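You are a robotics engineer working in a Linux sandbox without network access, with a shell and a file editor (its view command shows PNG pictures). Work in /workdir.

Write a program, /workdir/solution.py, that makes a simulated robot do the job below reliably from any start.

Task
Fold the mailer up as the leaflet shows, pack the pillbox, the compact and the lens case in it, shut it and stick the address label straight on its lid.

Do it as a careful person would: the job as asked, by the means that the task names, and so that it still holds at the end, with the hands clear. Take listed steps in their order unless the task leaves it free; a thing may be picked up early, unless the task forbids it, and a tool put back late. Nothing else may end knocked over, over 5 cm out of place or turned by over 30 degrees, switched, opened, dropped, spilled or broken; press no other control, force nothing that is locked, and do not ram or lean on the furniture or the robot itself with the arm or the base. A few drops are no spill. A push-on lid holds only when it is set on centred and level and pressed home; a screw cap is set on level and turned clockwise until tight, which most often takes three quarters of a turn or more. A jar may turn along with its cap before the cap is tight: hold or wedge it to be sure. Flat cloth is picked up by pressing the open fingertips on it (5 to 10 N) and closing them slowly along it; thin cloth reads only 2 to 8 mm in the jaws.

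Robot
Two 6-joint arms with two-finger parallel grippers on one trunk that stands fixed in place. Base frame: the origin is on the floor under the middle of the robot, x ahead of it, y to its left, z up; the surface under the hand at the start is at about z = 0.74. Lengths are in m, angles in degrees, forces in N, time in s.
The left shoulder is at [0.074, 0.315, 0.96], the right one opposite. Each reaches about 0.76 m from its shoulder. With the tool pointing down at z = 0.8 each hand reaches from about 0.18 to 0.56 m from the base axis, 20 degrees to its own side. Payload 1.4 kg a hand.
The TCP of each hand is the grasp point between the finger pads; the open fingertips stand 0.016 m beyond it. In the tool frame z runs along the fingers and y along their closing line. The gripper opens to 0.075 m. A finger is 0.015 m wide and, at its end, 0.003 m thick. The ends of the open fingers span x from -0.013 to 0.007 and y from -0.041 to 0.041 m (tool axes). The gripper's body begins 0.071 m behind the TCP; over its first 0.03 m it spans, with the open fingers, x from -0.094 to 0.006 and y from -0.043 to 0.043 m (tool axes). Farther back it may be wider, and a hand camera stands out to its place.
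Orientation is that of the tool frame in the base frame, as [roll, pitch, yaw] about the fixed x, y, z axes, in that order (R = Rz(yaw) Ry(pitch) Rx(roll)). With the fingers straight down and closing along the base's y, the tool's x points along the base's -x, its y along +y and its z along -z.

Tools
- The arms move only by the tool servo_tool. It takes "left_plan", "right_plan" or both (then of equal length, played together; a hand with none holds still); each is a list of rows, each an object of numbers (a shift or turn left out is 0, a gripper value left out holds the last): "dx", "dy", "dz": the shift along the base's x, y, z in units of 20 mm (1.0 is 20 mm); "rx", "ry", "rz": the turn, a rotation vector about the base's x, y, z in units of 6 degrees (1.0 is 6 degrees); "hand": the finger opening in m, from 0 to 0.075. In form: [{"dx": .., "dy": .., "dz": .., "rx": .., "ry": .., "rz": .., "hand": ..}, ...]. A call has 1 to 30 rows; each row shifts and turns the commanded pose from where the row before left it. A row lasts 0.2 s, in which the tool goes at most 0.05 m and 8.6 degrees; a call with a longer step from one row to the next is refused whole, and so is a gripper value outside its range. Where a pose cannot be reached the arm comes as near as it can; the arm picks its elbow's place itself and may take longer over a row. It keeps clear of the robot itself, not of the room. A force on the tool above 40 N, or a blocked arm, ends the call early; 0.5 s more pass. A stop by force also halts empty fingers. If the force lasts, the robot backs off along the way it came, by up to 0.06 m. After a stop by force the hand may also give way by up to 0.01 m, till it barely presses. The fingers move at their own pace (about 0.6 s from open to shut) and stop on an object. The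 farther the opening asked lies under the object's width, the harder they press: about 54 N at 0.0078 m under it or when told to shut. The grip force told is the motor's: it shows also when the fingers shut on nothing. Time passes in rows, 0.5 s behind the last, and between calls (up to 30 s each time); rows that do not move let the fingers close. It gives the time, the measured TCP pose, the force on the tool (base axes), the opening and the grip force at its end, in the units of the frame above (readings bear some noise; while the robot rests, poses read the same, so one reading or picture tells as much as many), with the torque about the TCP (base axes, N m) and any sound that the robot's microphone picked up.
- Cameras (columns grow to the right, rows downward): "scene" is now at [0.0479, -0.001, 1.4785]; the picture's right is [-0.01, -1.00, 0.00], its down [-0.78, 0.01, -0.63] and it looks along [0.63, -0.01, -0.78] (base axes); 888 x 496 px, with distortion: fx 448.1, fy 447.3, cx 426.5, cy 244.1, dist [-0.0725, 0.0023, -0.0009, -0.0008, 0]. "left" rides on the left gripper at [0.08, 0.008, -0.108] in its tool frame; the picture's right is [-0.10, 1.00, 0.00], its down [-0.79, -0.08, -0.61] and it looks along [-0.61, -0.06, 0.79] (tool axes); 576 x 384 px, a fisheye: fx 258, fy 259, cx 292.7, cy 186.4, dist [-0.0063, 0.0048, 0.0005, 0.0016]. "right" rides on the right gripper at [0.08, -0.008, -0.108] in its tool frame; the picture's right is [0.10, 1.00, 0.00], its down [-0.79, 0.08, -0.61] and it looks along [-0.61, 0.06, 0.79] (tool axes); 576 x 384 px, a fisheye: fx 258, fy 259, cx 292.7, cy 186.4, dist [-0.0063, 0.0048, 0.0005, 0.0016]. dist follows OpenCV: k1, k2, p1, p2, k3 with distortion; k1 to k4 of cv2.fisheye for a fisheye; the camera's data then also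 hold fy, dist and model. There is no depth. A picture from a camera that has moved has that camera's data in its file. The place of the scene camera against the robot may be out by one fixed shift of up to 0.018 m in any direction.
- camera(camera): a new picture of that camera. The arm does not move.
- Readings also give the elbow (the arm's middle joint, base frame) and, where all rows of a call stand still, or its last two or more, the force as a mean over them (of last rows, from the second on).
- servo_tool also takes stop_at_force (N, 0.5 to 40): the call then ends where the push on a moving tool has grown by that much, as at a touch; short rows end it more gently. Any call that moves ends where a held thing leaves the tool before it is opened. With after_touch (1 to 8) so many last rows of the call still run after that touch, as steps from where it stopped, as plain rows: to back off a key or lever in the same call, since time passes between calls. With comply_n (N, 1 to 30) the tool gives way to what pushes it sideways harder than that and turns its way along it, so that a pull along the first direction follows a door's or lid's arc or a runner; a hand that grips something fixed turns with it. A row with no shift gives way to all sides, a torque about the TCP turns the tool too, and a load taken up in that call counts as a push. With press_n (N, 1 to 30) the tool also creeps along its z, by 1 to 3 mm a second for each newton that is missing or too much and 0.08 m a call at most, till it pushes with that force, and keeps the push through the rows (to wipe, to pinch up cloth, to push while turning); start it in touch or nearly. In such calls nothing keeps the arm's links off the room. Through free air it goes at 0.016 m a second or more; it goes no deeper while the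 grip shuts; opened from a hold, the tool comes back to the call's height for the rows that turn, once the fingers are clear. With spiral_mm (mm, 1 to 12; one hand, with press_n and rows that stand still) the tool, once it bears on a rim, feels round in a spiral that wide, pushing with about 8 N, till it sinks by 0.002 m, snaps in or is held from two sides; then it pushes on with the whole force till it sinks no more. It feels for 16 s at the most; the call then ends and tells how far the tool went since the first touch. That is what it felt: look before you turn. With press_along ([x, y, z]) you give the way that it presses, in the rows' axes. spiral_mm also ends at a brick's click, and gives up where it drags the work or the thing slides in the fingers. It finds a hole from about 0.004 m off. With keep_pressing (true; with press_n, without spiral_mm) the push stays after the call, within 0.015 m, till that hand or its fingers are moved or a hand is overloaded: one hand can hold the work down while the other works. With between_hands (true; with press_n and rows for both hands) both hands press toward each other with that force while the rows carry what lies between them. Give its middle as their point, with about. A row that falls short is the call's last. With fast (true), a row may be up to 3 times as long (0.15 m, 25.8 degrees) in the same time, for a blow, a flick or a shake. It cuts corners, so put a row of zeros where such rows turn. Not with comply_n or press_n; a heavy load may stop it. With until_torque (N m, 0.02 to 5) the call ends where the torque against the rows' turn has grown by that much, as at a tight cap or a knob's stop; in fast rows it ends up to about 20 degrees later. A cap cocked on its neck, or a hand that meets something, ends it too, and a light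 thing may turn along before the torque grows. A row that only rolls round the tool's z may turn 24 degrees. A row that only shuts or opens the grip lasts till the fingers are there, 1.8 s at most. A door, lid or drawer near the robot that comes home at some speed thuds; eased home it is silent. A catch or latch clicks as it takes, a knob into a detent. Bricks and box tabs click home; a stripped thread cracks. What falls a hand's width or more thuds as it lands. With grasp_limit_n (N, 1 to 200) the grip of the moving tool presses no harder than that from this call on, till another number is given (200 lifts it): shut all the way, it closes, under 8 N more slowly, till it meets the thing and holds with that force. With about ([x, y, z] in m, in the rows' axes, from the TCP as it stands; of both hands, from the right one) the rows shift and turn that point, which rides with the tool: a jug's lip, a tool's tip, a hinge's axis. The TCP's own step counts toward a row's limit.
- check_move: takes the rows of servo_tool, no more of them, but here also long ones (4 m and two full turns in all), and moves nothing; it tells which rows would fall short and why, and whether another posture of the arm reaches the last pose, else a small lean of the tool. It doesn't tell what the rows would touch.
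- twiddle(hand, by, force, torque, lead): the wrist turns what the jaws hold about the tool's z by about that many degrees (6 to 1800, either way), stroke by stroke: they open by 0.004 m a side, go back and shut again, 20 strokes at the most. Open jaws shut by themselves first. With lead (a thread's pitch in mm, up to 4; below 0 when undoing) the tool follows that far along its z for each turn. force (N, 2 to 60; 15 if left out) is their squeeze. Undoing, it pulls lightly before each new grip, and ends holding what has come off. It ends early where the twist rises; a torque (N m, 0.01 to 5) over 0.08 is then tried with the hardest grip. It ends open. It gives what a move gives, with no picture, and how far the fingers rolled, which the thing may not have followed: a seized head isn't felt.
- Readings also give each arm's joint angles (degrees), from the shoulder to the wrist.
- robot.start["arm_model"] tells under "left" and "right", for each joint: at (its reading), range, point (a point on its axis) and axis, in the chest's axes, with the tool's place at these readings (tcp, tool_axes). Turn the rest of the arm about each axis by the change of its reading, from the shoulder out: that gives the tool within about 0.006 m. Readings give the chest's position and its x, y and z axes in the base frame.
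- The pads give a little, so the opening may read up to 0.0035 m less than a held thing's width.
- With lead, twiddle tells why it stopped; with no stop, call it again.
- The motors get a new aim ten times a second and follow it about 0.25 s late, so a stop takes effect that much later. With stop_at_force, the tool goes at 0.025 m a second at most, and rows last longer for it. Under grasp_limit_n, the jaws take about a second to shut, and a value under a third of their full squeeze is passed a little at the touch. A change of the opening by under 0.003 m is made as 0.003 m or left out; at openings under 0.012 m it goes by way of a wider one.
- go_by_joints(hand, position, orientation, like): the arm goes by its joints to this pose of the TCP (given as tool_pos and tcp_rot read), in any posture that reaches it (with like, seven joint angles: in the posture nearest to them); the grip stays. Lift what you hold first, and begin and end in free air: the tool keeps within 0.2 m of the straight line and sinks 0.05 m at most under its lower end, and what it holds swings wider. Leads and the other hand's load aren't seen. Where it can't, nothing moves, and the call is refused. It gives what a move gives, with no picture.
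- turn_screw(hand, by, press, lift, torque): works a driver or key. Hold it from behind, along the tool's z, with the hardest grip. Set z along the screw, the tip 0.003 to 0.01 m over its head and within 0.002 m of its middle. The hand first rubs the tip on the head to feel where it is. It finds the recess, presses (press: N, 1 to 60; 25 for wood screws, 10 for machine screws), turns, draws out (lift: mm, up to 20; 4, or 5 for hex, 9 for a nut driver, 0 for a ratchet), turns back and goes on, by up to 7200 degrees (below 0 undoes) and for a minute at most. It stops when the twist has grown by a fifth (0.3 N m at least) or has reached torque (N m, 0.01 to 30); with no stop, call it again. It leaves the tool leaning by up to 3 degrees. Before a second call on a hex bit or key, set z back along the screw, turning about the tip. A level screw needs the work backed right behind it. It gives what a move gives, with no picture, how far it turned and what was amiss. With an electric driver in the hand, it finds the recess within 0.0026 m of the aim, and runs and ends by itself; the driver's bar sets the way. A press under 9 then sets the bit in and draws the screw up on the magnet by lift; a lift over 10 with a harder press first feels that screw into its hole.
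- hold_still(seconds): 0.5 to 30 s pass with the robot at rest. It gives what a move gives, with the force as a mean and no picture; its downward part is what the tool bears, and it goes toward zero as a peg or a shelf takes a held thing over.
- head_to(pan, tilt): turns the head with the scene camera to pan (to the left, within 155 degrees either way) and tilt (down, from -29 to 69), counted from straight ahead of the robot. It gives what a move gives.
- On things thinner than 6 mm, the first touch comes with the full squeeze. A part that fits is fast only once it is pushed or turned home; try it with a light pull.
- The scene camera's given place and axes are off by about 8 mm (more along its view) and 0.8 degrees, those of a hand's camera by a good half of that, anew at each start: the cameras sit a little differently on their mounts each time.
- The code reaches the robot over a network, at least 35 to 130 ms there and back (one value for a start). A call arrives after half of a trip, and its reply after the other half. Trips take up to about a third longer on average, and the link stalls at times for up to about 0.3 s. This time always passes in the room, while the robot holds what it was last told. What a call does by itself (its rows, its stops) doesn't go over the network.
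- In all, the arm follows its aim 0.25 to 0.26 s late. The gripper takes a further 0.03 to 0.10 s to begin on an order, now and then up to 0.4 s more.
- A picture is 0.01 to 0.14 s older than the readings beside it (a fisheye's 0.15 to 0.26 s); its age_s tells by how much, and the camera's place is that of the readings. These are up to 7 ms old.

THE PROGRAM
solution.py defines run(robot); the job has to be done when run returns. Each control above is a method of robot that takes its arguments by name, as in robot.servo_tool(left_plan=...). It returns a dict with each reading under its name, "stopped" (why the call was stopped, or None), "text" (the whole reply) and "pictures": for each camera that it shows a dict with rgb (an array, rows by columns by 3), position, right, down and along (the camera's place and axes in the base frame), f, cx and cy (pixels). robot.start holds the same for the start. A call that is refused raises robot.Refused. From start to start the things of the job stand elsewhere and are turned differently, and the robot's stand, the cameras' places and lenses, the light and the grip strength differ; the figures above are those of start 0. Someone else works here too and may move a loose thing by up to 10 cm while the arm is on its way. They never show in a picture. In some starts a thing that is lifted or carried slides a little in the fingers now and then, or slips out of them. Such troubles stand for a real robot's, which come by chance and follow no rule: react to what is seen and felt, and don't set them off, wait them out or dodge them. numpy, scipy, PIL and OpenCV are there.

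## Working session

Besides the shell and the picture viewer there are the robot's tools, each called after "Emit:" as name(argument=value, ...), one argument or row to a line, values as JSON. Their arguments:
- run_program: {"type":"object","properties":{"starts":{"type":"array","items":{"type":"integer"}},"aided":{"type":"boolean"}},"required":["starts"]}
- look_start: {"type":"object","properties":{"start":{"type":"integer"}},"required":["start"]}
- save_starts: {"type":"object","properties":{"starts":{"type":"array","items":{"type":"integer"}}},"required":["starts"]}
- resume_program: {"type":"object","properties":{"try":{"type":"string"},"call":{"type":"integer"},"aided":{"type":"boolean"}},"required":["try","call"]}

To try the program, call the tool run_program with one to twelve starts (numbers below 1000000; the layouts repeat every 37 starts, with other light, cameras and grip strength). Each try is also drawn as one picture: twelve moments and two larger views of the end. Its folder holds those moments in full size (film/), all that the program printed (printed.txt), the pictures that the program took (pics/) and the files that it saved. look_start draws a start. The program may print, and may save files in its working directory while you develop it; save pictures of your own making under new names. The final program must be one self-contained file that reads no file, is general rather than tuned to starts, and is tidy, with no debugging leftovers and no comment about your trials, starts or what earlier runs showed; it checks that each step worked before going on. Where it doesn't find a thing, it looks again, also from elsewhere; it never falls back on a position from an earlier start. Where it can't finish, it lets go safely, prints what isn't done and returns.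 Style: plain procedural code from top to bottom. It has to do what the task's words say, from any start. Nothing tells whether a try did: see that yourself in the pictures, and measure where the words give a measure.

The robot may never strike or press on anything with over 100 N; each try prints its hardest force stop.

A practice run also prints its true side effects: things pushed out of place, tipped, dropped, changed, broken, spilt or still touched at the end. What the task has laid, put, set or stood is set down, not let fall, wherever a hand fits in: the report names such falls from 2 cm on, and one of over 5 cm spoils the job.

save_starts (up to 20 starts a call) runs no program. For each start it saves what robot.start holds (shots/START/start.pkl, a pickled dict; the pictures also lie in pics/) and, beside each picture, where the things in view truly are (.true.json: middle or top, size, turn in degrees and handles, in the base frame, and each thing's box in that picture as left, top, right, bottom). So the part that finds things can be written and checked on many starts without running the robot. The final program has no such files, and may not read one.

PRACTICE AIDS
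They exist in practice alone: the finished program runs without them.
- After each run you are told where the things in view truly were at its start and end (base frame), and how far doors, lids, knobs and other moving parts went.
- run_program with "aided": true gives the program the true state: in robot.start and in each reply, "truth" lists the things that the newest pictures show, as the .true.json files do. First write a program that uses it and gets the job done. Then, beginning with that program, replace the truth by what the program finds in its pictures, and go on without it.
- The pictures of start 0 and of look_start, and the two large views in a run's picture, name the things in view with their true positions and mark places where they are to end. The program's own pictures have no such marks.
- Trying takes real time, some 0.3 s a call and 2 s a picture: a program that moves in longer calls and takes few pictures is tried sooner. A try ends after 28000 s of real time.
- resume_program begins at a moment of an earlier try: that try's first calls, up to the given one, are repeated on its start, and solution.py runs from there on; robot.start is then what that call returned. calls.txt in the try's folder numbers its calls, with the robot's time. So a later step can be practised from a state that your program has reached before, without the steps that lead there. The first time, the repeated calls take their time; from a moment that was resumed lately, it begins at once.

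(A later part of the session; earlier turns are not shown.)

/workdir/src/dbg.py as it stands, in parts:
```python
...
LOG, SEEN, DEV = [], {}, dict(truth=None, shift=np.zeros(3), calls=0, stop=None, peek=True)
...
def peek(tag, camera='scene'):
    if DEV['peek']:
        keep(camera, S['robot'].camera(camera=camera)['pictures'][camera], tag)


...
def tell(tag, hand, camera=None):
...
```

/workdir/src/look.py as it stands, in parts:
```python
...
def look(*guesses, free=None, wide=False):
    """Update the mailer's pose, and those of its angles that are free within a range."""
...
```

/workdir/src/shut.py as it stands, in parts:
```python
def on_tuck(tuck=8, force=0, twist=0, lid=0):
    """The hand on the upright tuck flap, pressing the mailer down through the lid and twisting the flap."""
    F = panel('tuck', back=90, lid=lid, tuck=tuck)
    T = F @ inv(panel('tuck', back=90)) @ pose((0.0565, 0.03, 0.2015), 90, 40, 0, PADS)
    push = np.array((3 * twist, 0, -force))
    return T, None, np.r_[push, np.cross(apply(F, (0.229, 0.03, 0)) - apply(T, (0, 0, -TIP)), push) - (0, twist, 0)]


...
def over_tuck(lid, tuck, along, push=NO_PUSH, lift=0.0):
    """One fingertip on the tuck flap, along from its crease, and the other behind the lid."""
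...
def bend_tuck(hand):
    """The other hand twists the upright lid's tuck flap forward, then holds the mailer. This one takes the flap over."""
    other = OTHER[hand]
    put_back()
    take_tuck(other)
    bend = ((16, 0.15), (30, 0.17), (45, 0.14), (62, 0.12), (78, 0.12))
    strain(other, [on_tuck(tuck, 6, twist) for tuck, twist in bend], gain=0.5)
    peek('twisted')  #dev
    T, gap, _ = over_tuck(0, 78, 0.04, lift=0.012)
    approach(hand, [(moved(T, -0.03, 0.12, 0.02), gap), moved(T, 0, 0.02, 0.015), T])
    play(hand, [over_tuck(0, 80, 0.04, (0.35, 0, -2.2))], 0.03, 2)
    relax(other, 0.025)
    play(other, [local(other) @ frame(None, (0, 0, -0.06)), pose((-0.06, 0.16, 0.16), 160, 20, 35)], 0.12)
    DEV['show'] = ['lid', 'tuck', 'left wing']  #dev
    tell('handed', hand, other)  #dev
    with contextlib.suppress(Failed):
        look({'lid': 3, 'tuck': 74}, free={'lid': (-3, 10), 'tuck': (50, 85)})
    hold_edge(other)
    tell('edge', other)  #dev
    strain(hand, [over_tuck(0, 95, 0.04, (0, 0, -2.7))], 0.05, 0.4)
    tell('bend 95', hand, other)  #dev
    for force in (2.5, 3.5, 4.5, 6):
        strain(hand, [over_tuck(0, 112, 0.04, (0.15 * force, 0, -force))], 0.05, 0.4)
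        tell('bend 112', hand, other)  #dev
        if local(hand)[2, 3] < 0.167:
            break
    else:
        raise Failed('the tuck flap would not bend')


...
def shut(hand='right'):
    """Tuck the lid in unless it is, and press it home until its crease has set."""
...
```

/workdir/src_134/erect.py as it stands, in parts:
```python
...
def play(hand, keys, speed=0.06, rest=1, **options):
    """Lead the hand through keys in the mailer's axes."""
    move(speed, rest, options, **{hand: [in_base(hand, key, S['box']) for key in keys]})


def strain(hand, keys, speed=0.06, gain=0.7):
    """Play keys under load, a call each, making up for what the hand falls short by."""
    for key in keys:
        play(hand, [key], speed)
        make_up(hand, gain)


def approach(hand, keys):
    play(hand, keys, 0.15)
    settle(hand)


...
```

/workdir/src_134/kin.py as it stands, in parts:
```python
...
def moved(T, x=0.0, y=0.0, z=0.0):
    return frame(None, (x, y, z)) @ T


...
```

```bash
cd /workdir && cat src/main.py && cat src/dbg.py && cat src/motion.py
```

```text
def back_off(hand):
    """Open the hand and take it up and away; where the robot's body or the other arm is in the way, first aside."""
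    for aside in ((0, 0, 0), (0.03, 0, 0.015), (0, 0.03 * SIDE[hand], 0.015)):
        relax(hand, min(width(hand) + 0.02, WIDE))
        T = moved(wanted(hand), *aside)
        rise = np.clip(0.95 - T[2, 3], 0.04, 0.11)
        ways = [up(T, rise), moved(T, -0.03, 0, rise), T @ frame(None, (0, 0, -rise))]
        with contextlib.suppress(Failed):
            move(0.18, 0, **{hand: T})
            move(0.08, **{hand: max(ways, key=lambda way: min(reach_margin(hand, [blend(T, way, 0.5), way]), 0.02))})
            aim_at(hand, wanted(hand))
            return park(hand)
    raise Failed('the %s hand is stuck' % hand)


def retreat():
    """Let go safely of whatever is held, and bring both hands back, the higher one first."""
    hands = sorted(SIDE, key=lambda hand: -where(hand)[2, 3])
    moves = [set_aside] * (S.get('load') is not None) + [partial(back_off, hand) for hand in hands]
    for _ in range(2):
        for act in moves[:]:
            with contextlib.suppress(Failed, S['robot'].Refused):
                act()
                moves.remove(act)


def attempt(step, free=None, tries=5):
    """Do a step. Where it fails, stand back, look at how the mailer and its free flaps are now, and try again."""
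    for left in range(tries, 0, -1):
        try:
            return step()
        except (Failed, S['robot'].Refused) as trouble:
            note('TROUBLE', trouble)  #dev
            peek('trouble')  #dev
            retreat()
            if left == 1:
                raise
            if free is not None:
                look(free=free)


def job():
    """The steps in their order: what each is, how it is done, and which flaps it may leave anywhere within a range."""
    walls = {'front': (-3, 115), 'back': (-3, 95)}
    steps = [('finding the blank', get_bearings, None), ('finding the board and the feeder', find_stands, {}),
             ('laying the blank square', lay_square, {}), ('raising the back wall', fold_back, walls),
             ('raising the front wall', fold_front, walls)]
    for hand in ('right', 'left'):
        name = hand + ' inner'
        steps.append(('lifting the %s side' % hand, partial(pry_up, hand, INNER, name, 32), {name: (-3, 75)}))
    for hand in ('left', 'right'):
        ears = {'%s %s ear' % (hand, wall): (-60, 120) for wall in walls}
        steps.append(('folding the %s ears in' % hand, partial(fold_ears, hand), {**walls, **ears}))
    for hand, step in (('right', fold_first_side), ('left', fold_second_side)):
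        side = {hand + ' outer': (-3, 93), hand + ' inner': (0, 100)}
        steps.append(('locking the %s side wall' % hand, partial(lock_side, hand, step), {**side, **walls}))
    steps += [('packing the ' + name, partial(pack, name), {}) for name in PACKING]
    lid = {'lid': (-15, 93), 'tuck': (-20, 100)}
    steps += [('folding the %s wing in' % hand, partial(fold_wing, hand), lid) for hand in SIDE]
    return steps + [('shutting the lid', shut, lid), ('sticking the label on', stick_label, {})]


def run(robot):
    begin(robot)
    steps = job()
    steps = resume(robot, steps)  #dev
    for k, (name, step, free) in enumerate(steps):
        checkpoint(name)  #dev
        try:
            attempt(step, free)
        except (Failed, robot.Refused) as trouble:
            print('Stopped at %s: %s.' % (name, trouble))
            print('Not done: %s.' % ', '.join(name for name, _, _ in steps[k:]))
            finish()  #dev
            return
    finish()  #dev
    print('The mailer is packed, shut and labelled.')
    for name in sorted(S['fallen']):
        print('Not done: setting the %s down. It slipped from the fingers and lies in the mailer as it fell.' % name)


import pickle, glob, os, time
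np.set_printoptions(precision=1, suppress=True, linewidth=200)
LOG, SEEN, DEV = [], {}, dict(truth=None, shift=np.zeros(3), calls=0, stop=None, peek=True)
SHORT = {'front wall': 'front', 'back wall': 'back', 'lid': 'lid', 'tuck flap': 'tuck'}
for _s in SIDE:
    for _a, _b in (('front ear', 'front ear'), ('back ear', 'back ear'), ('lid wing', 'wing'), ('outer wall', 'outer'), ('wall top', 'top'), ('inner wall', 'inner')):
        SHORT[_s + ' ' + _a] = _s + ' ' + _b


def tiny(name):
    return ''.join(w[0] for w in name.split()) if ' ' in name else name


class Spy:
    def __init__(self, robot):
        self.robot, self.start, self.Refused = robot, robot.start, robot.Refused

    def __getattr__(self, name):
        def call(**k):
            r = getattr(self.robot, name)(**k)
            DEV['calls'] += 1
            DEV['t'] = r.get('t', DEV.get('t', 0))
            if name == 'camera':
                DEV['truth'] = r.get('truth')
            return r
        return call


def note(*a):
    with open('log.txt', 'a') as f:
        print('%d/%.0f' % (DEV['calls'], DEV.get('t', 0)), *a, file=f)


def state():
    return pickle.loads(pickle.dumps({k: v for k, v in S.items() if k not in ('robot', 'reply')}))


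def true_pose(name):
    for t in DEV['truth'] or []:
        if t['name'] == name:
            return frame(rz(math.radians(t['yaw'] + 90 * (name in ('mailer', 'address label')))), t['centre']), t['tilt']
    return None, None


def true_angles():
    return {SHORT[t['name'][7:]]: t['now'] for t in DEV['truth'] or [] if t['name'][7:] in SHORT and 'now' in t}


def keep(camera, pic, tag=''):
    small = dict(pic, rgb=cv2.imencode('.png', pic['rgb'])[1])
    LOG.append(dict(cam=camera, tag=tag, pic=small, r={k: v for k, v in S['reply'].items() if k not in ('pictures', 'text', 'truth')},
                    S=state(), truth=DEV['truth'], shift=DEV['shift'], call=DEV['calls']))
    out = ['%s=%.0f' % (tiny(k), v) for k, v in true_angles().items() if abs(v - SEEN.get(k, 0)) > 2.5 and not SEEN.update({k: v})]
    T, tilt = true_pose('mailer')
    if T is not None:
        w = np.r_[T[:2, 3] * 1000, (yaw_of(T) + 90) % 180 - 90, tilt]
        if np.abs(w - SEEN.get('box', 0)).max() > 1.5:
            SEEN['box'] = w
            out.append('box %.0f %.0f %.0f tilt %.0f' % tuple(w))
    if tag and 'box' in S:
        for name in ('address label',):
            L, tilt = true_pose(name)
            if L is not None and T is not None and L[1, 3] > T[1, 3] - 0.1:
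                D = inv(T) @ L
                out.append('label %s yaw %.0f tilt %d' % (D[:3, 3] * 1000, (yaw_of(D) + 90) % 180 - 90, tilt))
    if out or tag:
        note('  pic', len(LOG) - 1, camera, tag, '|', *out)


def peek(tag, camera='scene'):
    if DEV['peek']:
        keep(camera, S['robot'].camera(camera=camera)['pictures'][camera], tag)


def calibrated():
    T, _ = true_pose('mailer')
    if T is not None:
        DEV['shift'] = (S['box'] - T)[:3, 3] * (1, 1, 0)
        note('shift', DEV['shift'] * 1000, 'yaw %.1f' % ((yaw_of(inv(T) @ S['box']) + 90) % 180 - 90))


def miss(T, name):
    G, _ = true_pose(name)
    if G is None:
        return ''
    return 'err %s %.0f' % ((T[:2, 3] - G[:2, 3] - DEV['shift'][:2]) * 1000, (yaw_of(inv(G) @ T) + 90) % 180 - 90)


def looked(B, found, free, fit, near):
    A = true_angles()
    note('look', len(LOG) - 1, 'q', *['%.2f' % q for q in near], miss(B, 'mailer'), *['%s=%.0f(%s)' % (tiny(k), found[k], '%.0f' % A[k] if k in A else '') for k in free])


def spotted(full, T, score):
    name = full.replace(' from above', '').replace(' in glare', '')
    note('spot', full, '%.2f' % score, T[:3, 3] * 1000, '%.0f' % yaw_of(T), miss(T, {'label': 'address label', 'board': 'lost property board'}.get(name, name)))


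def said(r):
    for l in r['text'].split('\n'):
        if l.strip() and not l.startswith(('left_', 'right_', 't:', 'chest', 'head')) and 'joints allow' not in l and 'stops so far' not in l:
            note('SAID', l[:200])


def tell(tag, hand, camera=None):
    A = {}
    if DEV['peek']:
        c = camera or hand
        pic = S['robot'].camera(camera=c)['pictures'][c]
        A = true_angles()
        SEEN.update(A)
        keep(c, pic)
        LOG[-1]['tag'] = tag
    r, B = S['reply'], inv(S['box'])
    D = where(hand) @ inv(wanted(hand))
    keys = DEV.get('show') or [hand + k for k in (' outer', ' top', ' inner')]
    note('>>', len(LOG) - 1, tag, hand, 'at', (B @ where(hand))[:3, 3] * 1000, 'off', B[:3, :3] @ (where(hand) - wanted(hand))[:3, 3] * 1000, 'rot', B[:3, :3] @ np.degrees(rotvec(D[:3, :3])), 'Fz', r[hand + '_ft_force'][2], 'g', r[hand + '_gripper_width'], r[hand + '_grip_force'], [A.get(k) for k in keys])


def checkpoint(name):
    S['reply'] = S['robot'].hold_still(seconds=0.5)
    pickle.dump((name, state(), DEV, SEEN, S['reply']['t'], S['reply']['left_tool_pos']), open('state_%d.pkl' % DEV['calls'], 'wb'))
    pickle.dump(LOG, open('log.pkl', 'wb'))
    note('=====', name, time.strftime('%H:%M:%S'))
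    if name == DEV['stop']:
        finish()
        raise SystemExit


def resume(robot, steps):
    S['robot'] = Spy(robot)
    if robot.start['t'] < 1:
        if DEV.get('some') and round(robot.start['left_tool_pos'][0] * 1e4) % DEV['some'] == 0:
            DEV['blind'] = ('pillbox', 'compact', 'lens case', 'label', 'board')
            note('BLIND')
        return steps
    if 'pick' in DEV:
        DEV['from'] = min(DEV['pick'], key=lambda p: abs(p[0] - robot.start['t']))[1]
    for f in [f for p in (DEV['from'] if isinstance(DEV['from'], list) else [DEV['from']]) for f in glob.glob('/workdir/runs/%s*/state_%d.pkl' % p)]:
        name, old, dev, seen, t, pos = pickle.load(open(f, 'rb'))
        if DEV.get('force') or abs(t - robot.start['t']) < 5 and np.abs(np.subtract(pos, robot.start['left_tool_pos'])).max() < 0.003:
            S.update(old)
            S.setdefault('astray', set())
            S['angles'].update({'back': 90, 'lid': 0} if name.startswith(('folding the left wing', 'folding the right wing')) else {})
            S.setdefault('place', (0.42, work_place()) if 'label' in S else None)
            DEV.update(shift=dev['shift'], calls=dev['calls'])
            SEEN.update(seen)
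            note('resumed', f)
            if DEV.get('force'):
                for hand in SIDE:
                    aim_at(hand, wanted(hand))
                look(DEV.get('guess', {}), free=DEV['force'])
            return steps[[s[0] for s in steps].index(name):]
    raise SystemExit('no state')


def finish():
    peek('end')
    note('END', time.strftime('%H:%M:%S'))
    pickle.dump(LOG, open('log.pkl', 'wb'))


def clearance(hand, path):
    if hand == 'right' and 'label' in S and 'board' in S:
        best = []
        for q, _, _ in path:
            T = to_tip(fk(hand, q))
            for k, (p, r) in enumerate((((0.085, 0, -0.125), 0.018), ((0, 0, 0), 0.003), ((-0.094, 0.043, -0.087), 0), ((-0.094, -0.043, -0.087), 0), ((0.006, 0.043, -0.087), 0), ((0.006, -0.043, -0.087), 0))):
                p = apply(T, p)
                best.append((round(1000 * (max(room(p)[1], p[2] - 0.815) - r)), k))
        if min(best)[0] < 8:
            note('NEAR FEEDER', min(best))


def sabotage(swing):
    mode = DEV.pop('sab', {}).get(round(S['robot'].start['left_tool_pos'][0], 3), 0)
    note('sabotage', mode)
    if mode in (1, 3):
        swing = [(l, t, a + 0.035 * (l >= 40), p) for l, t, a, p in swing]
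    if mode == 2:
        swing = [(l, t - 35 * (l >= 52), a - 0.015 * (l >= 52), np.multiply(p, 1 - 0.6 * (l >= 52))) for l, t, a, p in swing]
    return swing, mode


# The joints are springs behind dry friction: how stiff they are, and how far they trail their aim
# when they go down and when they go up.
STIFF = np.array([80.0, 80.0, 80.0, 10.0, 10.0, 10.0])
TRAIL = np.radians([[-0.38, -2.1, -1.1, -1.35, -0.95, -0.72], [0.38, 1.5, 0.75, 1.1, 0.9, 0.72]])
PLAY = np.radians([0.25, 0.05, 0.0, 0.1, 0.2, 0.08])
MOST_BIAS = np.radians([1.2, 1.5, 1.2, 5, 5, 3])
TIP = 0.016
WIDE = 0.075
NO_PUSH = np.zeros(6)

S = {}


class Failed(Exception):
    """A step could not be done."""


def begin(robot):
    S.clear()
    S.update(robot=robot, reply=robot.start, heard=0, astray=set(), fallen=set())
    if robot.start['t'] > 1: return  #dev
    for hand in SIDE:
        T = read_pose(robot.start, hand)
        mount = inv(T) @ cam_pose(robot.start['pictures'][hand])
        S[hand] = dict(aim=T, want=ik(hand, T)[0], way=np.zeros(6), push=NO_PUSH, trail=TRAIL.copy(),
                       grip=min(robot.start[hand + '_gripper_width'], WIDE), offset=np.zeros(6), play=PLAY.copy(),
                       bias=np.zeros(6), mount=mount, eye=mount)


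def jacobian(hand, q):
    L = links(hand, q)
    axes = [T[:3, a] for T, a in zip(L, (2, 1, 1, 1, 0, 2))]
    return np.array([np.r_[np.cross(a, L[-1][:3, 3] - T[:3, 3]), a] for a, T in zip(axes, L)]).T


def motor_angles(hand):
    return ik(hand, read_pose(S['reply'], hand))[0]


def joints(hand):
    """The true joint angles, as far as they are known."""
    H = S[hand]
    return motor_angles(hand) + H['offset'] - H['play'] * H['way']


def to_tip(T):
    return T @ frame(None, (0, 0, TIP))


def tip_ik(hand, T):
    return ik(hand, T @ frame(None, (0, 0, -TIP)))


def where(hand):
    """Pose of the point between the fingertips."""
    return to_tip(fk(hand, joints(hand)))


def angles_for(hand, T):
    """Joint angles for a fingertip pose; where that is only just within reach or not quite, the hand leans a little."""
    def leant(turn):
        return frame(rotmat(turn) @ T[:3, :3], T[:3, 3])

    for _ in range(30):
        q, margin = tip_ik(hand, T)
        if margin > 0.04:
            return q
        T = leant(0.008 * unit([tip_ik(hand, leant(axis))[1] - margin + 1e-9 for axis in 0.002 * np.eye(3)]))
    if margin < -0.02:
        note('REACH', hand, np.degrees(q), T[:3, 3] * 1000)  #dev
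        raise Failed('a place is out of the %s hand\'s reach' % hand)
    return q


def wanted(hand):
    return to_tip(fk(hand, S[hand]['want']))


def wrench(push):
    """A force, or a force and a torque, as six numbers."""
    return np.r_[push, 0, 0, 0][:6]


def send(rows, again=True, **options):
    """rows: hand -> list of (joint angles, opening, push). The aim leads by the friction and the push."""
    aims = {}
    for hand, path in rows.items():
        H = S[hand]
        aims[hand] = [(H['aim'], H['grip'])]
        for q, grip, push in path:
            H['way'] = np.clip(H['way'] + (q - H['want']) / np.radians(0.06), -1, 1)
            lead = H['trail'].mean(0) + H['way'] * (np.diff(H['trail'], axis=0)[0] / 2 + H['play'])
            lead = lead + jacobian(hand, q).T @ push / STIFF + H['bias'] - H['offset']
            H['aim'] = fk(hand, np.clip(q + lead, Q_LOW + 0.005, Q_HIGH - 0.005))
            H['want'], H['grip'], H['push'] = q, grip, push
            aims[hand].append((H['aim'], grip))
        clearance(hand, path)  #dev
    done, now = 0, {hand: a.pop(0)[0] for hand, a in aims.items()}
    while done < len(path):
        plans, owner = {hand + '_plan': [] for hand in rows}, []
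        for k in range(done, len(path)):
            steps = {hand: row_between(now[hand], a[k][0]) for hand, a in aims.items()}
            size = np.array([list(row.values()) for row in steps.values()])
            parts = int(max(np.linalg.norm(size[:, :3], axis=1).max() / 2.4,
                            np.linalg.norm(size[:, 3:], axis=1).max() / 1.38)) + 1
            if owner and len(owner) + parts > 30:
                break
            owner += [k] * parts
            for hand, row in steps.items():
                opening = float(np.clip(aims[hand][k][1], 0, WIDE))
                plans[hand + '_plan'] += [dict({n: v / parts for n, v in row.items()}, hand=opening)] * parts
                now[hand] = aims[hand][k][0]
        reply = S['reply'] = S['robot'].servo_tool(**plans, **options)
        said(reply)  #dev
        S['heard'] += 'click' in reply['text']
        if 'out of reach' in reply['text']:
            S['astray'] |= set(rows)
            shortfalls = re.findall(r'short by ([\d.]+) m', reply['text'])
            if 'would meet' in reply['text'] or any(float(m) > 0.002 for m in shortfalls):
                for hand in rows:
                    S[hand]['aim'] = read_pose(reply, hand)
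                raise Failed('an arm could not get where it had to')
            # A hand that falls short only in its turn goes on from the turn that it has.
            for hand in rows:
                if hand + ' hand out of reach' in reply['text']:
                    now[hand] = frame(read_pose(reply, hand)[:3, :3], now[hand][:3, 3])
        done = owner[-1] + 1
        if reply['stopped']:
            # A stop sets the aims of both hands back to where they are.
            for hand in SIDE:
                S[hand]['aim'] = now[hand] = read_pose(reply, hand)
            row = re.search(r'row (\d+)', reply['stopped'])
            go_on = 'held thing' in reply['stopped'] and row
            if not go_on:
                for hand in rows:
                    S[hand].update(way=np.zeros(6), push=NO_PUSH, bias=np.zeros(6))
                    S[hand]['want'] = joints(hand)
            for hand in SIDE:
                if hand not in rows and again:
                    send({hand: [(S[hand]['want'], S[hand]['grip'], S[hand]['push'])] * 2}, again=False)
            if not go_on:
                return False
            done = owner[int(row.group(1)) - 1]
    for hand in rows:
        S[hand]['aim'] = now[hand]
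    return True


def move(speed=0.12, rest=1, options=None, **paths):
    """Lead the fingertips through their paths together. A path is a pose or a list of poses, each alone or
    as (pose, opening, push), where None keeps what was; paths of several poses keep step with each other."""
    count = max(len(p) if isinstance(p, list) else 1 for p in paths.values())
    keys = {}
    for hand, path in paths.items():
        H = S[hand]
        keys[hand] = [(wanted(hand), H['grip'], H['push'])]
        for key in path if isinstance(path, list) else [path]:
            key = (key + (None,) * 2)[:3] if isinstance(key, tuple) else (key, None, None)
            keys[hand].append(tuple(old if new is None else new for old, new in zip(keys[hand][-1], key)))
        keys[hand] += [keys[hand][-1]] * (count + 1 - len(keys[hand]))
    rows = {hand: [] for hand in paths}
    for k in range(count):
        n = 1
        for key in keys.values():
            A, B = key[k][0], key[k + 1][0]
            way = max(np.linalg.norm(B[:3, 3] - A[:3, 3]), 0.2 * np.linalg.norm(rotvec(B[:3, :3] @ A[:3, :3].T)))
            n = max(n, math.ceil(way / (0.2 * speed) - 0.01))
        for hand, key in keys.items():
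            (A, g0, f0), (B, g1, f1) = key[k], key[k + 1]
            for i in range(1, n + 1):
                s = i / n
                rows[hand].append((angles_for(hand, blend(A, B, s)), g0 + (g1 - g0) * s, wrench(f0) * (1 - s) + wrench(f1) * s))
    for path in rows.values():
        path += [path[-1]] * rest
    return send(rows, **(options or {}))


def settle(*hands, within=0.001, tries=4):
    """In free air: learn the friction from what is missing, and close the gap."""
    for _ in range(tries):
        rows = {}
        for hand in hands:
            H = S[hand]
            gap = H['want'] - joints(hand)
            miss = jacobian(hand, H['want']) @ gap
            if np.linalg.norm(miss[:3]) < within and np.linalg.norm(miss[3:]) < 10 * within:
                continue
            for j in np.nonzero(np.abs(gap) > np.radians(0.05))[0]:
                if abs(H['way'][j]) > 0.9:
                    k = int(H['way'][j] > 0)
                    H['trail'][k, j] = np.clip(H['trail'][k, j] + 0.75 * gap[j], TRAIL[k, j] - 0.017, TRAIL[k, j] + 0.017)
                if gap[j] * H['way'][j] > 0 or abs(gap[j]) > np.radians(0.15):
                    H['way'][j] = np.sign(gap[j])
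            rows[hand] = [(H['want'], H['grip'], H['push'])] * 2
        if not rows:
            return
        send(rows)


def make_up(hand, gain=0.7):
    """Under load: add what the joints fell short by to their lead. Gives how far the fingertips are off."""
    H = S[hand]
    gap = H['want'] - joints(hand)
    H['bias'] = np.clip(H['bias'] + gain * gap, -MOST_BIAS, MOST_BIAS)
    return np.linalg.norm(where(hand)[:3, 3] - wanted(hand)[:3, 3])


def unload(hand):
    S[hand].update(bias=np.zeros(6), push=NO_PUSH)


def stay(hand, rows=3, grip=None, **options):
    """Keep the hand where it is for some rows, with another opening if one is given."""
    H = S[hand]
    send({hand: [(H['want'], H['grip'] if grip is None else grip, H['push'])] * rows}, **options)


def relax(hand, grip):
    """Take all load off the hand where it has got to, then open it."""
    unload(hand)
    S[hand].update(way=np.zeros(6))
    S[hand].update(want=joints(hand))
    stay(hand)
    stay(hand, 3, grip, grasp_limit_n=200)


def wait(seconds):
    S['reply'] = S['robot'].hold_still(seconds=seconds)


def width(hand):
    return S['reply'][hand + '_gripper_width']


def squeeze(hand):
    """Shut the jaws hard, and wait until they press."""
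    for _ in range(5):
        if S['reply'][hand + '_grip_force'] < 25 or S[hand]['grip'] > 0:
            stay(hand, 3, 0.0, grasp_limit_n=200)


def clamp(hand, what):
    """Shut the jaws, and see that they hold a layer of card."""
    squeeze(hand)
    note('clamped', what, width(hand), S['reply'][hand + '_grip_force'])  #dev
    if not 0.0008 < width(hand) < 0.006:
        raise Failed(what + ' was missed')


def reach_margin(hand, poses):
    return min(tip_ik(hand, T)[1] for T in poses)


def passable(hand, poses):
    """Whether the arm can go through the poses without meeting the robot."""
    H = S[hand]
    aims = [H['aim']] + [fk(hand, tip_ik(hand, T)[0] + H['trail'].mean(0) - H['offset']) for T in poses]
    text = S['robot'].check_move(**{hand + '_plan': [row_between(A, B) for A, B in zip(aims, aims[1:])]})['text']
    note('CHECK', text[:400].replace('\n', ' / '))  #dev
    return 'short by' not in text


def aim_at(hand, T):
    """In free air: go to a pose by the joints, whatever the arm was told before."""
    H, q = S[hand], tip_ik(hand, T)[0]
    aim = fk(hand, q + H['trail'].mean(0) - H['offset'])
    S['reply'] = S['robot'].go_by_joints(hand=hand, position=aim[:3, 3].tolist(),
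                                         orientation=Rot.from_matrix(aim[:3, :3]).as_euler('xyz', degrees=True).tolist())
    H.update(aim=aim, want=q, way=np.zeros(6))
    S['astray'].discard(hand)


def park(*hands):
    """Bring the hands out of the scene camera's view of the table; where they meet something, by a higher way."""
    for hand in hands:
        unload(hand)
    places = {hand: pose((0.3, 0.4 * SIDE[hand], 1.03), 180, 25) for hand in hands}
    if not move(0.2, **places) and not move(**{hand: [up(wanted(hand), 0.06), places[hand]] for hand in hands}):
        raise Failed('a hand met something on its way back')
    for hand in S['astray'] & set(hands):
        aim_at(hand, wanted(hand))


def picture(camera):
    pic = S['robot'].camera(camera=camera)['pictures'][camera]
    keep(camera, pic)  #dev
    return pic


def eye_of(hand):
    return fk(hand, joints(hand)) @ S[hand]['eye']
```

```bash
cd /workdir && ls runs/136_start1225/ runs/136_start1225/pics | head -60; sed -n '560,670p' runs/134_start1225/calls.txt | cut -c1-170
```

```text
runs/136_start1225/:
calls.txt
film
film.png
log.pkl
log.txt
pics
printed.txt
solution.py
state_665.pkl

runs/136_start1225/pics:
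1000_scene.json
1000_scene.png
1014_scene.json
1014_scene.png
1022_scene.json
1022_scene.png
1028_scene.json
1028_scene.png
1038_left.json
1038_left.png
1039_scene.json
1039_scene.png
1046_left.json
1046_left.png
1048_left.json
1048_left.png
1050_left.json
1050_left.png
1052_left.json
1052_left.png
1054_left.json
1054_left.png
1056_left.json
1056_left.png
1058_left.json
1058_left.png
1060_left.json
1060_left.png
1062_left.json
1062_left.png
1064_left.json
1064_left.png
1066_left.json
1066_left.png
1068_left.json
1068_left.png
1070_left.json
1070_left.png
1072_left.json
1072_left.png
1079_left.json
1079_left.png
1081_scene.json
1081_scene.png
1082_scene.json
1082_scene.png
1095_scene.json
1095_scene.png
560 1045.3 s servo_tool
561 1046.5 s servo_tool
562 1047.7 s servo_tool
563 1048.9 s servo_tool
564 1049.9 s servo_tool
565 1051.5 s servo_tool
566 1053.6 s servo_tool
567 1056.8 s servo_tool
568 1058.2 s servo_tool
569 1059.6 s servo_tool
570 1062.0 s servo_tool
571 1066.4 s servo_tool
572 1066.5 s camera
573 1072.8 s servo_tool
574 1073.8 s servo_tool
575 1074.8 s servo_tool
576 1076.7 s servo_tool
577 1077.7 s servo_tool
578 1078.7 s servo_tool
579 1080.1 s servo_tool
580 1081.5 s servo_tool
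581 1082.6 s servo_tool
582 1082.7 s camera
583 1087.5 s servo_tool
584 1088.5 s servo_tool
585 1089.4 s servo_tool
586 1090.4 s servo_tool
587 1091.4 s servo_tool
588 1092.7 s servo_tool
589 1094.1 s servo_tool
590 1096.0 s servo_tool
591 1097.2 s servo_tool
592 1098.3 s servo_tool
593 1099.5 s servo_tool
594 1100.7 s servo_tool
595 1101.7 s servo_tool
596 1102.7 s servo_tool
597 1104.8 s servo_tool
598 1108.0 s servo_tool
599 1109.4 s servo_tool
600 1111.2 s servo_tool
601 1113.6 s servo_tool
602 1117.6 s servo_tool
603 1117.7 s camera
604 1123.9 s servo_tool
605 1124.9 s servo_tool
606 1125.8 s servo_tool
607 1127.8 s servo_tool
608 1128.8 s servo_tool
609 1129.8 s servo_tool
610 1131.3 s servo_tool
611 1132.7 s servo_tool
612 1133.9 s servo_tool
613 1134.0 s camera
614 1136.1 s servo_tool
615 1137.9 s servo_tool
616 1139.7 s servo_tool
617 1141.5 s servo_tool
618 1143.3 s servo_tool
619 1148.9 s servo_tool
620 1149.9 s servo_tool
621 1150.9 s servo_tool
622 1151.8 s servo_tool
623 1152.8 s servo_tool
624 1154.4 s servo_tool
625 1155.8 s servo_tool
626 1157.2 s servo_tool
627 1162.5 s servo_tool
628 1162.6 s camera
629 1165.8 s servo_tool
630 1166.8 s servo_tool
631 1167.8 s servo_tool
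632 1168.8 s servo_tool
633 1169.8 s servo_tool
634 1171.8 s servo_tool
635 1172.9 s servo_tool
636 1174.1 s servo_tool
637 1175.1 s servo_tool
638 1176.2 s servo_tool
639 1177.6 s servo_tool
640 1179.0 s servo_tool
641 1180.8 s servo_tool
642 1182.4 s servo_tool
643 1183.8 s servo_tool
644 1186.3 s servo_tool
645 1188.1 s servo_tool
646 1189.5 s servo_tool
647 1190.5 s servo_tool
648 1192.8 s servo_tool
649 1194.4 s servo_tool
650 1207.0 s hold_still
651 1208.2 s servo_tool
652 1211.8 s servo_tool
653 1213.4 s servo_tool
654 1217.8 s servo_tool
655 1217.8 s camera
656 1222.3 s servo_tool
657 1223.7 s servo_tool
658 1224.5 s servo_tool
659 1225.9 s servo_tool
660 1226.7 s go_by_joints
661 1227.9 s servo_tool
662 1229.0 s servo_tool
663 1230.4 s servo_tool
664 1231.2 s servo_tool
665 1232.7 s servo_tool
666 1233.5 s go_by_joints
667 1234.5 s servo_tool
668 1234.6 s camera
669 1237.6 s servo_tool
670 1239.0 s servo_tool
```

```bash
cd /workdir && ls runs/134_start1225/pics | tail -24 | tr '\n' ' '; ls runs/136_start1225/pics | grep -E '^7[0-9][0-9]_scene.png' | tr '\n' ' '; python3 - <<'E'
import cv2,glob,numpy as np
a=sorted(glob.glob('runs/134_start1225/pics/6*_scene.png'))
print(a)
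b=sorted(glob.glob('runs/136_start1225/pics/7*_scene.png'))
ims=[cv2.resize(cv2.imread(f)[90:400,330:700],None,fx=1.2,fy=1.2) for f in a[1:3]+b[2:4]]
cv2.imwrite('/tmp/a.png',np.vstack([np.hstack(ims[:2]),np.hstack(ims[2:4])]))
E
```

```text
580_scene.json 580_scene.png 592_scene.json 592_scene.png 613_scene.json 613_scene.png 623_scene.json 623_scene.png 644_scene.json 644_scene.png 654_scene.json 654_scene.png 669_scene.json 669_scene.png 696_scene.json 696_scene.png 709_scene.json 709_scene.png 722_scene.json 722_scene.png 735_scene.json 735_scene.png 748_scene.json 748_scene.png 725_scene.png 728_scene.png 745_scene.png 755_scene.png 762_scene.png 776_scene.png 788_scene.png 794_scene.png ['runs/134_start1225/pics/613_scene.png', 'runs/134_start1225/pics/623_scene.png', 'runs/134_start1225/pics/644_scene.png', 'runs/134_start1225/pics/654_scene.png', 'runs/134_start1225/pics/669_scene.png', 'runs/134_start1225/pics/696_scene.png']
```

View /tmp/a.png

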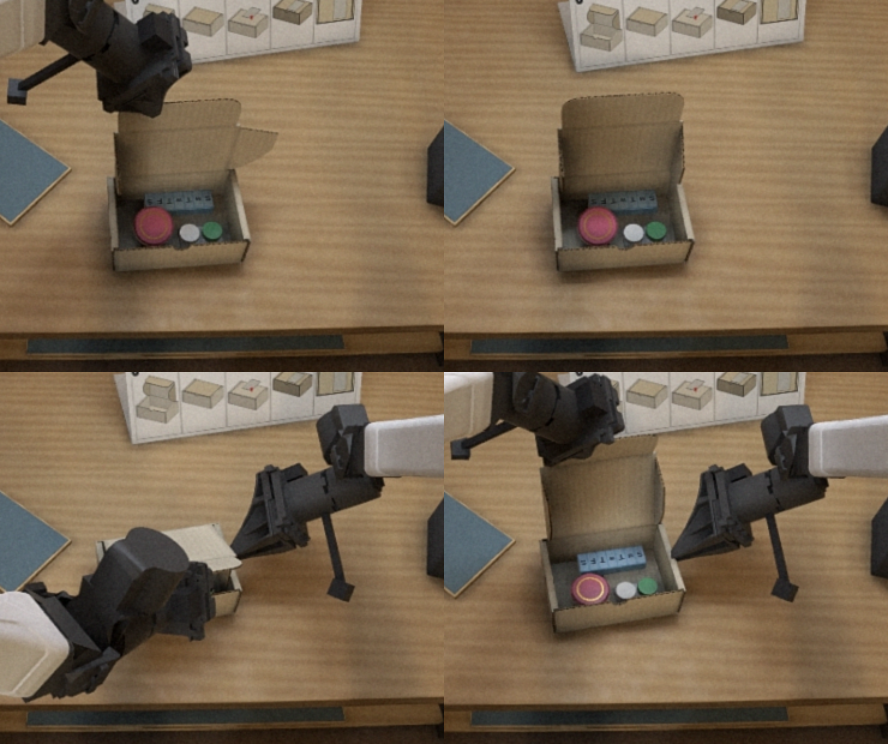

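```bash
cd /workdir && python3 - <<'E'
import cv2,glob,numpy as np
fs=['runs/134_start1225/pics/644_scene.png','runs/134_start1225/pics/654_scene.png','runs/136_start1225/pics/788_scene.png','runs/136_start1225/pics/794_scene.png']
ims=[cv2.resize(cv2.imread(f)[60:370,330:700],None,fx=1.2,fy=1.2) for f in fs]
cv2.imwrite('/tmp/a.png',np.vstack([np.hstack(ims[:2]),np.hstack(ims[2:4])]))
E
```

```text
(no output)
```

View /tmp/a.png

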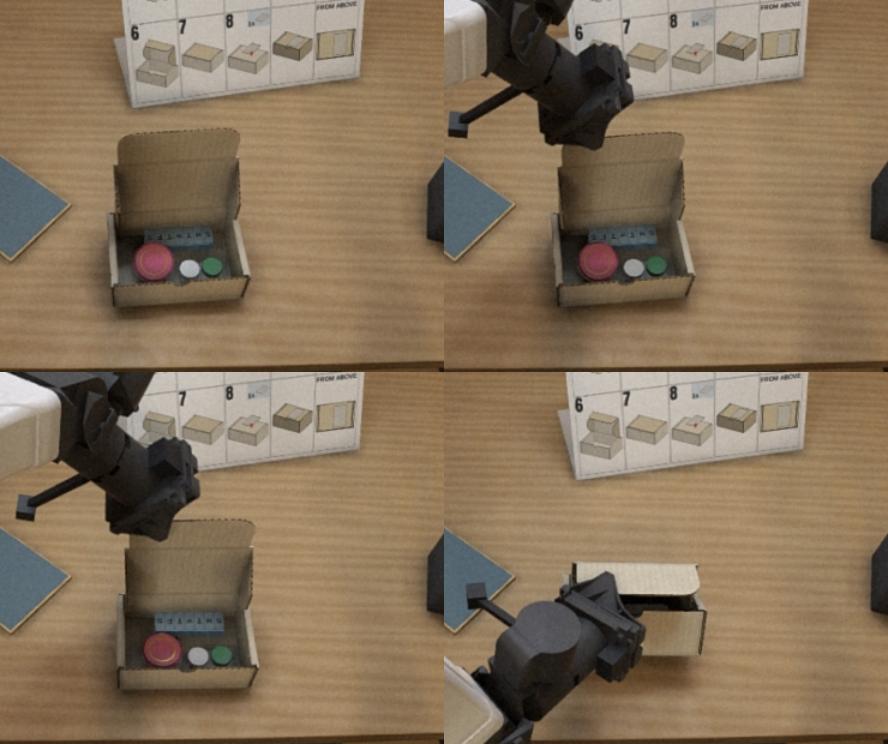

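```bash
cd /workdir && python3 - <<'E'
import re
s=open('src/shut.py').read()
s=s.replace("""    push = np.array((3 * twist, 0, -force))
""","""    push = np.array((3 * twist + force * math.radians(lid), 0, -force))
""")
s=s.replace("""    bend = ((16, 0.15), (30, 0.17), (45, 0.14), (62, 0.12), (78, 0.12))
    strain(other, [on_tuck(tuck, 6, twist) for tuck, twist in bend], gain=0.5)
    peek('twisted')  #dev
    T, gap, _ = over_tuck(0, 78, 0.04, lift=0.012)
    approach(hand, [(moved(T, -0.03, 0.12, 0.02), gap), moved(T, 0, 0.02, 0.015), T])
    play(hand, [over_tuck(0, 80, 0.04, (0.35, 0, -2.2))], 0.03, 2)
""","""    # The lid leans back, so that the push along it keeps the twist from tipping the mailer over its rear edge.
    bend = ((12, 0.1, -8), (30, 0.17, -10), (45, 0.14, -10), (62, 0.12, -9), (80, 0.12, -7))
    for row in bend:  #dev
        strain(other, [on_tuck(row[0], 8, *row[1:])], gain=0.5)  #dev
        DEV['show'] = ['lid', 'tuck']  #dev
        tell('twist %d' % row[0], other, 'scene')  #dev
    bend = ()  #dev
    strain(other, [on_tuck(tuck, 8, twist, lid) for tuck, twist, lid in bend], gain=0.5)
    T, gap, _ = over_tuck(-7, 80, 0.04, lift=0.012)
    approach(hand, [(moved(T, -0.03, 0.12, 0.02), gap), moved(T, 0, 0.02, 0.015), T])
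    play(hand, [over_tuck(-7, 82, 0.04, (0.35, 0, -2.2))], 0.03, 2)
""")
s=s.replace("""        look({'lid': 3, 'tuck': 74}, free={'lid': (-3, 10), 'tuck': (50, 85)})""","""        look({'lid': -4, 'tuck': 76}, free={'lid': (-12, 6), 'tuck': (50, 88)})""")
open('src/shut.py','w').write(s)
m=open('src/main.py').read()
if "DEV.get('tries'" not in m:
    m=m.replace("""    for left in range(tries, 0, -1):
""","""    tries = DEV.get('tries', tries)  #dev
    for left in range(tries, 0, -1):
""")
open('src/main.py','w').write(m)
E
grep -n "def strain" -A12 src/*.py; grep -h "handed\|twisted" runs/135_*/log.txt runs/13[0-3]_*/log.txt runs/12*/log.txt runs/11*/log.txt 2>/dev/null | cut -c1-200 | head -50
python3 dev/build.py "DEV['stop']='sticking the label on'" "DEV['pick']=[(1234.6,('135_start1225',661)),(1228,('135_start2',658))]" "DEV['force']={'lid': (-15, 93), 'tuck': (-20, 100)}" "DEV['guess']={'lid':55,'tuck':42}" "DEV['tries']=1"
python3 - <<'E'
import cv2
cv2.imwrite('/tmp/a.png',cv2.resize(cv2.imread('/workdir/runs/134_start1225/pics/669_scene.png')[60:370,330:700],None,fx=1.5,fy=1.5))
E
```

```text
src/erect.py:28:def strain(hand, keys, speed=0.06, gain=0.7):
src/erect.py-29-    """Play keys under load, a call each, making up for what the hand falls short by."""
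src/erect.py-30-    for key in keys:
src/erect.py-31-        play(hand, [key], speed)
src/erect.py-32-        make_up(hand, gain)
src/erect.py-33-
src/erect.py-34-
src/erect.py-35-def approach(hand, keys):
src/erect.py-36-    play(hand, keys, 0.15)
src/erect.py-37-    settle(hand)
src/erect.py-38-
src/erect.py-39-
src/erect.py-40-def local(hand):
697/1160   pic 139 scene twisted | tuck=77 box 437 14 -4 tilt 3
707/1179 >> 140 handed right at [ 45.8 -16.5 187.6] off [-0.9 -2.4  3.6] rot [-0.4  0.2 -0.8] Fz 3.9 g 0.0595 0.6 [1.6, 75.5, 96.4]
705/1152   pic 140 scene twisted | tuck=78
715/1171 >> 141 handed right at [ 43.6 -17.2 186.1] off [-3.1 -3.2  2.1] rot [-0.4  0.6 -0.7] Fz 5.1 g 0.0592 0.9 [2.3, 76.8, 94.8]
677/1102   pic 136 scene twisted | tuck=78 box 434 -70 2 tilt 3
687/1121 >> 137 handed right at [ 39.9 -15.8 186.4] off [-6.8 -1.8  2.4] rot [ 0.2  1.  -0.4] Fz 4.8 g 0.0592 0.2 [1.6, 78.9, 91.8]
666/1069   pic 133 scene twisted | tuck=76 box 422 69 1 tilt 3
676/1088 >> 134 handed right at [ 44.1 -17.2 186.8] off [-2.6 -3.2  2.8] rot [-0.3  0.4 -0.6] Fz 2.8 g 0.0583 0.5 [1.6, 76.1, 92.8]
676/1131   pic 136 scene twisted | tuck=76
685/1150 >> 137 handed right at [ 45.6 -16.6 186.3] off [-1.1 -2.5  2.3] rot [-0.   0.6 -0.3] Fz 3.7 g 0.0591 0.2 [3.5, 72.2, 92.7]
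645/1071   pic 132 scene twisted | tuck=76
655/1090 >> 133 handed right at [ 45.7 -14.6 183.5] off [-1.  -0.5 -0.5] rot [-0.2  0.6  0. ] Fz 5.4 g 0.0589 0.1 [3.7, 74.2, 92.7]
668/1124   pic 133 scene twisted | tuck=76 box 429 -23 4 tilt 2
678/1144 >> 134 handed right at [ 42.  -15.8 185.6] off [-4.7 -1.8  1.6] rot [-0.2  0.6  0.1] Fz 5.2 g 0.0578 1.0 [3.4, 75.5, 92.8]
704/1140   pic 137 scene twisted | tuck=77 lid=4 box 425 66 0 tilt 2
714/1158 >> 138 handed right at [ 43.  -17.7 186.6] off [-3.7 -3.6  2.6] rot [-0.3  0.7 -0.2] Fz 5.6 g 0.0596 0.4 [2.9, 74.7, 96.4]
659/1120   pic 133 scene twisted | tuck=76 box 414 56 0 tilt 2
669/1140 >> 134 handed right at [ 45.8 -15.8 186.3] off [-0.9 -1.8  2.3] rot [ 0.1  0.3 -0.1] Fz 4.5 g 0.0594 0.9 [2.6, 75.5, 95.0]
712/1187   pic 139 scene twisted | tuck=78 box 437 -45 2 tilt 3
722/1207 >> 140 handed right at [ 44.5 -15.1 187. ] off [-2.2 -1.1  3. ] rot [-0.4  0.2  0.1] Fz 4.7 g 0.0593 0.3 [2.5, 76.7, 95.6]
612/1124 >> 65 handed right at [ 43.1 -15.8 184.4] off [-3.6 -1.7  0.4] rot [-0.4  0.7 -0.7] Fz 4.4 g 0.0588 1.2 [None, None, None]
613/1097 >> 65 handed right at [ 44.6 -16.2 187. ] off [-2.1 -2.2  3. ] rot [-0.5  0.4 -0.2] Fz 3.2 g 0.0594 0.7 [None, None, None]
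631/1133 >> 84 handed right at [ 46.6 -16.  187.5] off [-0.1 -2.   3.5] rot [ 0.5 -0.  -0.1] Fz 5.5 g 0.0597 0.4 [None, None, None]
617/1113 >> 65 handed right at [ 44.5 -14.7 189. ] off [-2.2 -0.6  4.9] rot [ 0.2  0.3 -0.5] Fz 5.2 g 0.0593 0.1 [None, None, None]
642/1146 >> 75 handed right at [ 47.5 -17.3 186.7] off [ 0.8 -3.2  2.7] rot [-0.4 -0.  -0.2] Fz 4.8 g 0.0597 0.0 [None, None, None]
617/1094 >> 65 handed right at [ 45.5 -13.6 186.6] off [-1.2  0.4  2.6] rot [ 0.2 -0.2  0.2] Fz 3.1 g 0.0596 0.1 [None, None, None]
646/1172 >> 67 handed right at [ 44.4 -17.  185.7] off [-2.3 -2.9  1.7] rot [-0.6  0.4 -0.1] Fz 5.2 g 0.0588 0.0 [None, None, None]
704/1293 >> 72 handed right at [ 45.2 -18.2 186.2] off [-1.5 -4.2  2.2] rot [-0.4 -0.3 -0.2] Fz 4.6 g 0.0588 0.4 [None, None, None]
747/1372 >> 79 handed right at [ 46.4 -17.2 188.8] off [-0.3 -3.2  4.8] rot [-0.6 -0.3 -0.4] Fz 5.4 g 0.0598 0.5 [None, None, None]
705/1253 >> 81 handed right at [ 43.2 -16.8 184.8] off [-3.5 -2.8  0.8] rot [-0.6  0.6 -0.2] Fz 4.6 g 0.059 0.4 [None, None, None]
689/1232 >> 72 handed right at [ 42.8 -15.4 185.2] off [-3.9 -1.3  1.2] rot [0.  0.5 0. ] Fz 4.3 g 0.0594 0.5 [None, None, None]
726/1300 >> 77 handed right at [ 41.7 -17.  186.4] off [-5.  -2.9  2.4] rot [-0.4  0.6  0.2] Fz 5.8 g 0.0589 0.1 [None, None, None]
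2465 lines
```

View /tmp/a.png

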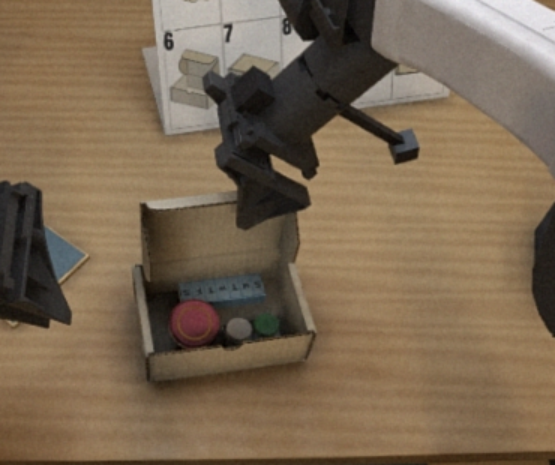

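Emit:
resume_program(
  try="134_start1225",
  call=668,
  aided=true,
)

```text
start 1225: the program ran to its end; ended at 1439 s after 138 calls; force stops 0; side effects: none; picture: runs/137_start1225/film.png
truly, at the start (base frame, m): mailer middle [0.459, -0.221, 0.741], turned -63.0 degrees; pillbox middle [0.509, 0.158, 0.759], turned 139.0 degrees; mailer inside top [0.463, -0.219, 0.743], turned -63.0 degrees; compact middle [0.561, 0.219, 0.758], turned 139.0 degrees; lens case middle [0.614, 0.279, 0.758], turned 139.0 degrees; address label middle [0.47, -0.498, 0.815], turned -108.0 degrees; mailer left front ear middle [0.332, -0.163, 0.741], turned to -0.0 degrees (shut 90.0, open 0.0); mailer left outer wall middle [0.404, -0.114, 0.741], turned to -0.0 degrees (shut 90.0, open 0.0); mailer left wall top middle [0.388, -0.083, 0.741], turned to 0.0 degrees (shut 90.0, open 0.0); mailer left inner wall middle [0.372, -0.053, 0.741], turned to 0.0 degrees (shut 90.0, open 0.0); mailer front wall middle [0.382, -0.261, 0.741], turned to 0.0 degrees (shut 90.0, open 0.0); mailer left back ear middle [0.485, -0.083, 0.741], turned to 0.0 degrees (shut 90.0, open 0.0); mailer back wall middle [0.538, -0.18, 0.741], turned to -0.0 degrees (shut 90.0, open 0.0); mailer right front ear middle [0.433, -0.358, 0.741], turned to -0.0 degrees (shut 90.0, open 0.0); mailer right outer wall middle [0.515, -0.327, 0.741], turned to -0.0 degrees (shut 90.0, open 0.0); mailer left lid wing middle [0.568, -0.051, 0.741], turned to 0.0 degrees (shut 90.0, open 0.0)
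truly, at the end (base frame, m): mailer middle [0.391, 0.032, 0.741], turned -103.0 degrees; pillbox middle [0.424, 0.004, 0.752], turned 77.0 degrees; mailer inside top [0.395, 0.031, 0.743], turned -103.0 degrees; compact middle [0.382, 0.048, 0.751], turned 141.0 degrees; lens case middle [0.386, -0.015, 0.751], turned 79.0 degrees; address label middle [0.47, -0.498, 0.815], turned -108.0 degrees; label feeder middle [0.506, -0.51, 0.777], turned -108.0 degrees; mailer left lid wing middle [0.409, 0.106, 0.828], turned to 91.0 degrees (shut 90.0, open 0.0); mailer tuck flap middle [0.352, 0.041, 0.903], turned to 1.2 degrees (shut 90.0, open 0.0); mailer left wall top middle [0.41, 0.115, 0.805], turned to 78.7 degrees (shut 90.0, open 0.0); mailer left front ear middle [0.379, 0.122, 0.772], turned to 89.5 degrees (shut 90.0, open 0.0); mailer left outer wall middle [0.41, 0.118, 0.773], turned to 89.7 degrees (shut 90.0, open 0.0); mailer left inner wall middle [0.409, 0.111, 0.775], turned to 100.6 degrees (shut 90.0, open 0.0); mailer right lid wing middle [0.375, -0.044, 0.828], turned to 88.9 degrees (shut 90.0, open 0.0); mailer right wall top middle [0.372, -0.051, 0.805], turned to 86.3 degrees (shut 90.0, open 0.0); mailer lid middle [0.408, 0.028, 0.844], turned to 43.9 degrees (shut 90.0, open 0.0)
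truly, parts that move: mailer left front ear turns from 90 (shut) to 0 (open) degrees: -0 at the start, -0 to 89.5 on the way, 89.5 at the end; mailer left outer wall turns from 90 (shut) to 0 (open) degrees: -0 at the start, -0 to 90.4 on the way, 89.7 at the end; mailer left wall top turns from 90 (shut) to 0 (open) degrees: 0 at the start, 0 to 87.4 on the way, 78.7 at the end; mailer left inner wall turns from 90 (shut) to 0 (open) degrees: 0 at the start, 0 to 100.6 on the way, 100.6 at the end; mailer front wall turns from 90 (shut) to 0 (open) degrees: 0 at the start, 0 to 90.7 on the way, 90.1 at the end; mailer left back ear turns from 90 (shut) to 0 (open) degrees: 0 at the start, 0 to 0 on the way, 0 at the end; mailer back wall turns from 90 (shut) to 0 (open) degrees: -0 at the start, -0 to 90.4 on the way, 89.5 at the end; mailer right front ear turns from 90 (shut) to 0 (open) degrees: -0 at the start, -0 to -0 on the way, -0 at the end
Stopped at shutting the lid: the lid does not stay shut.
Not done: shutting the lid, sticking the label on.
```

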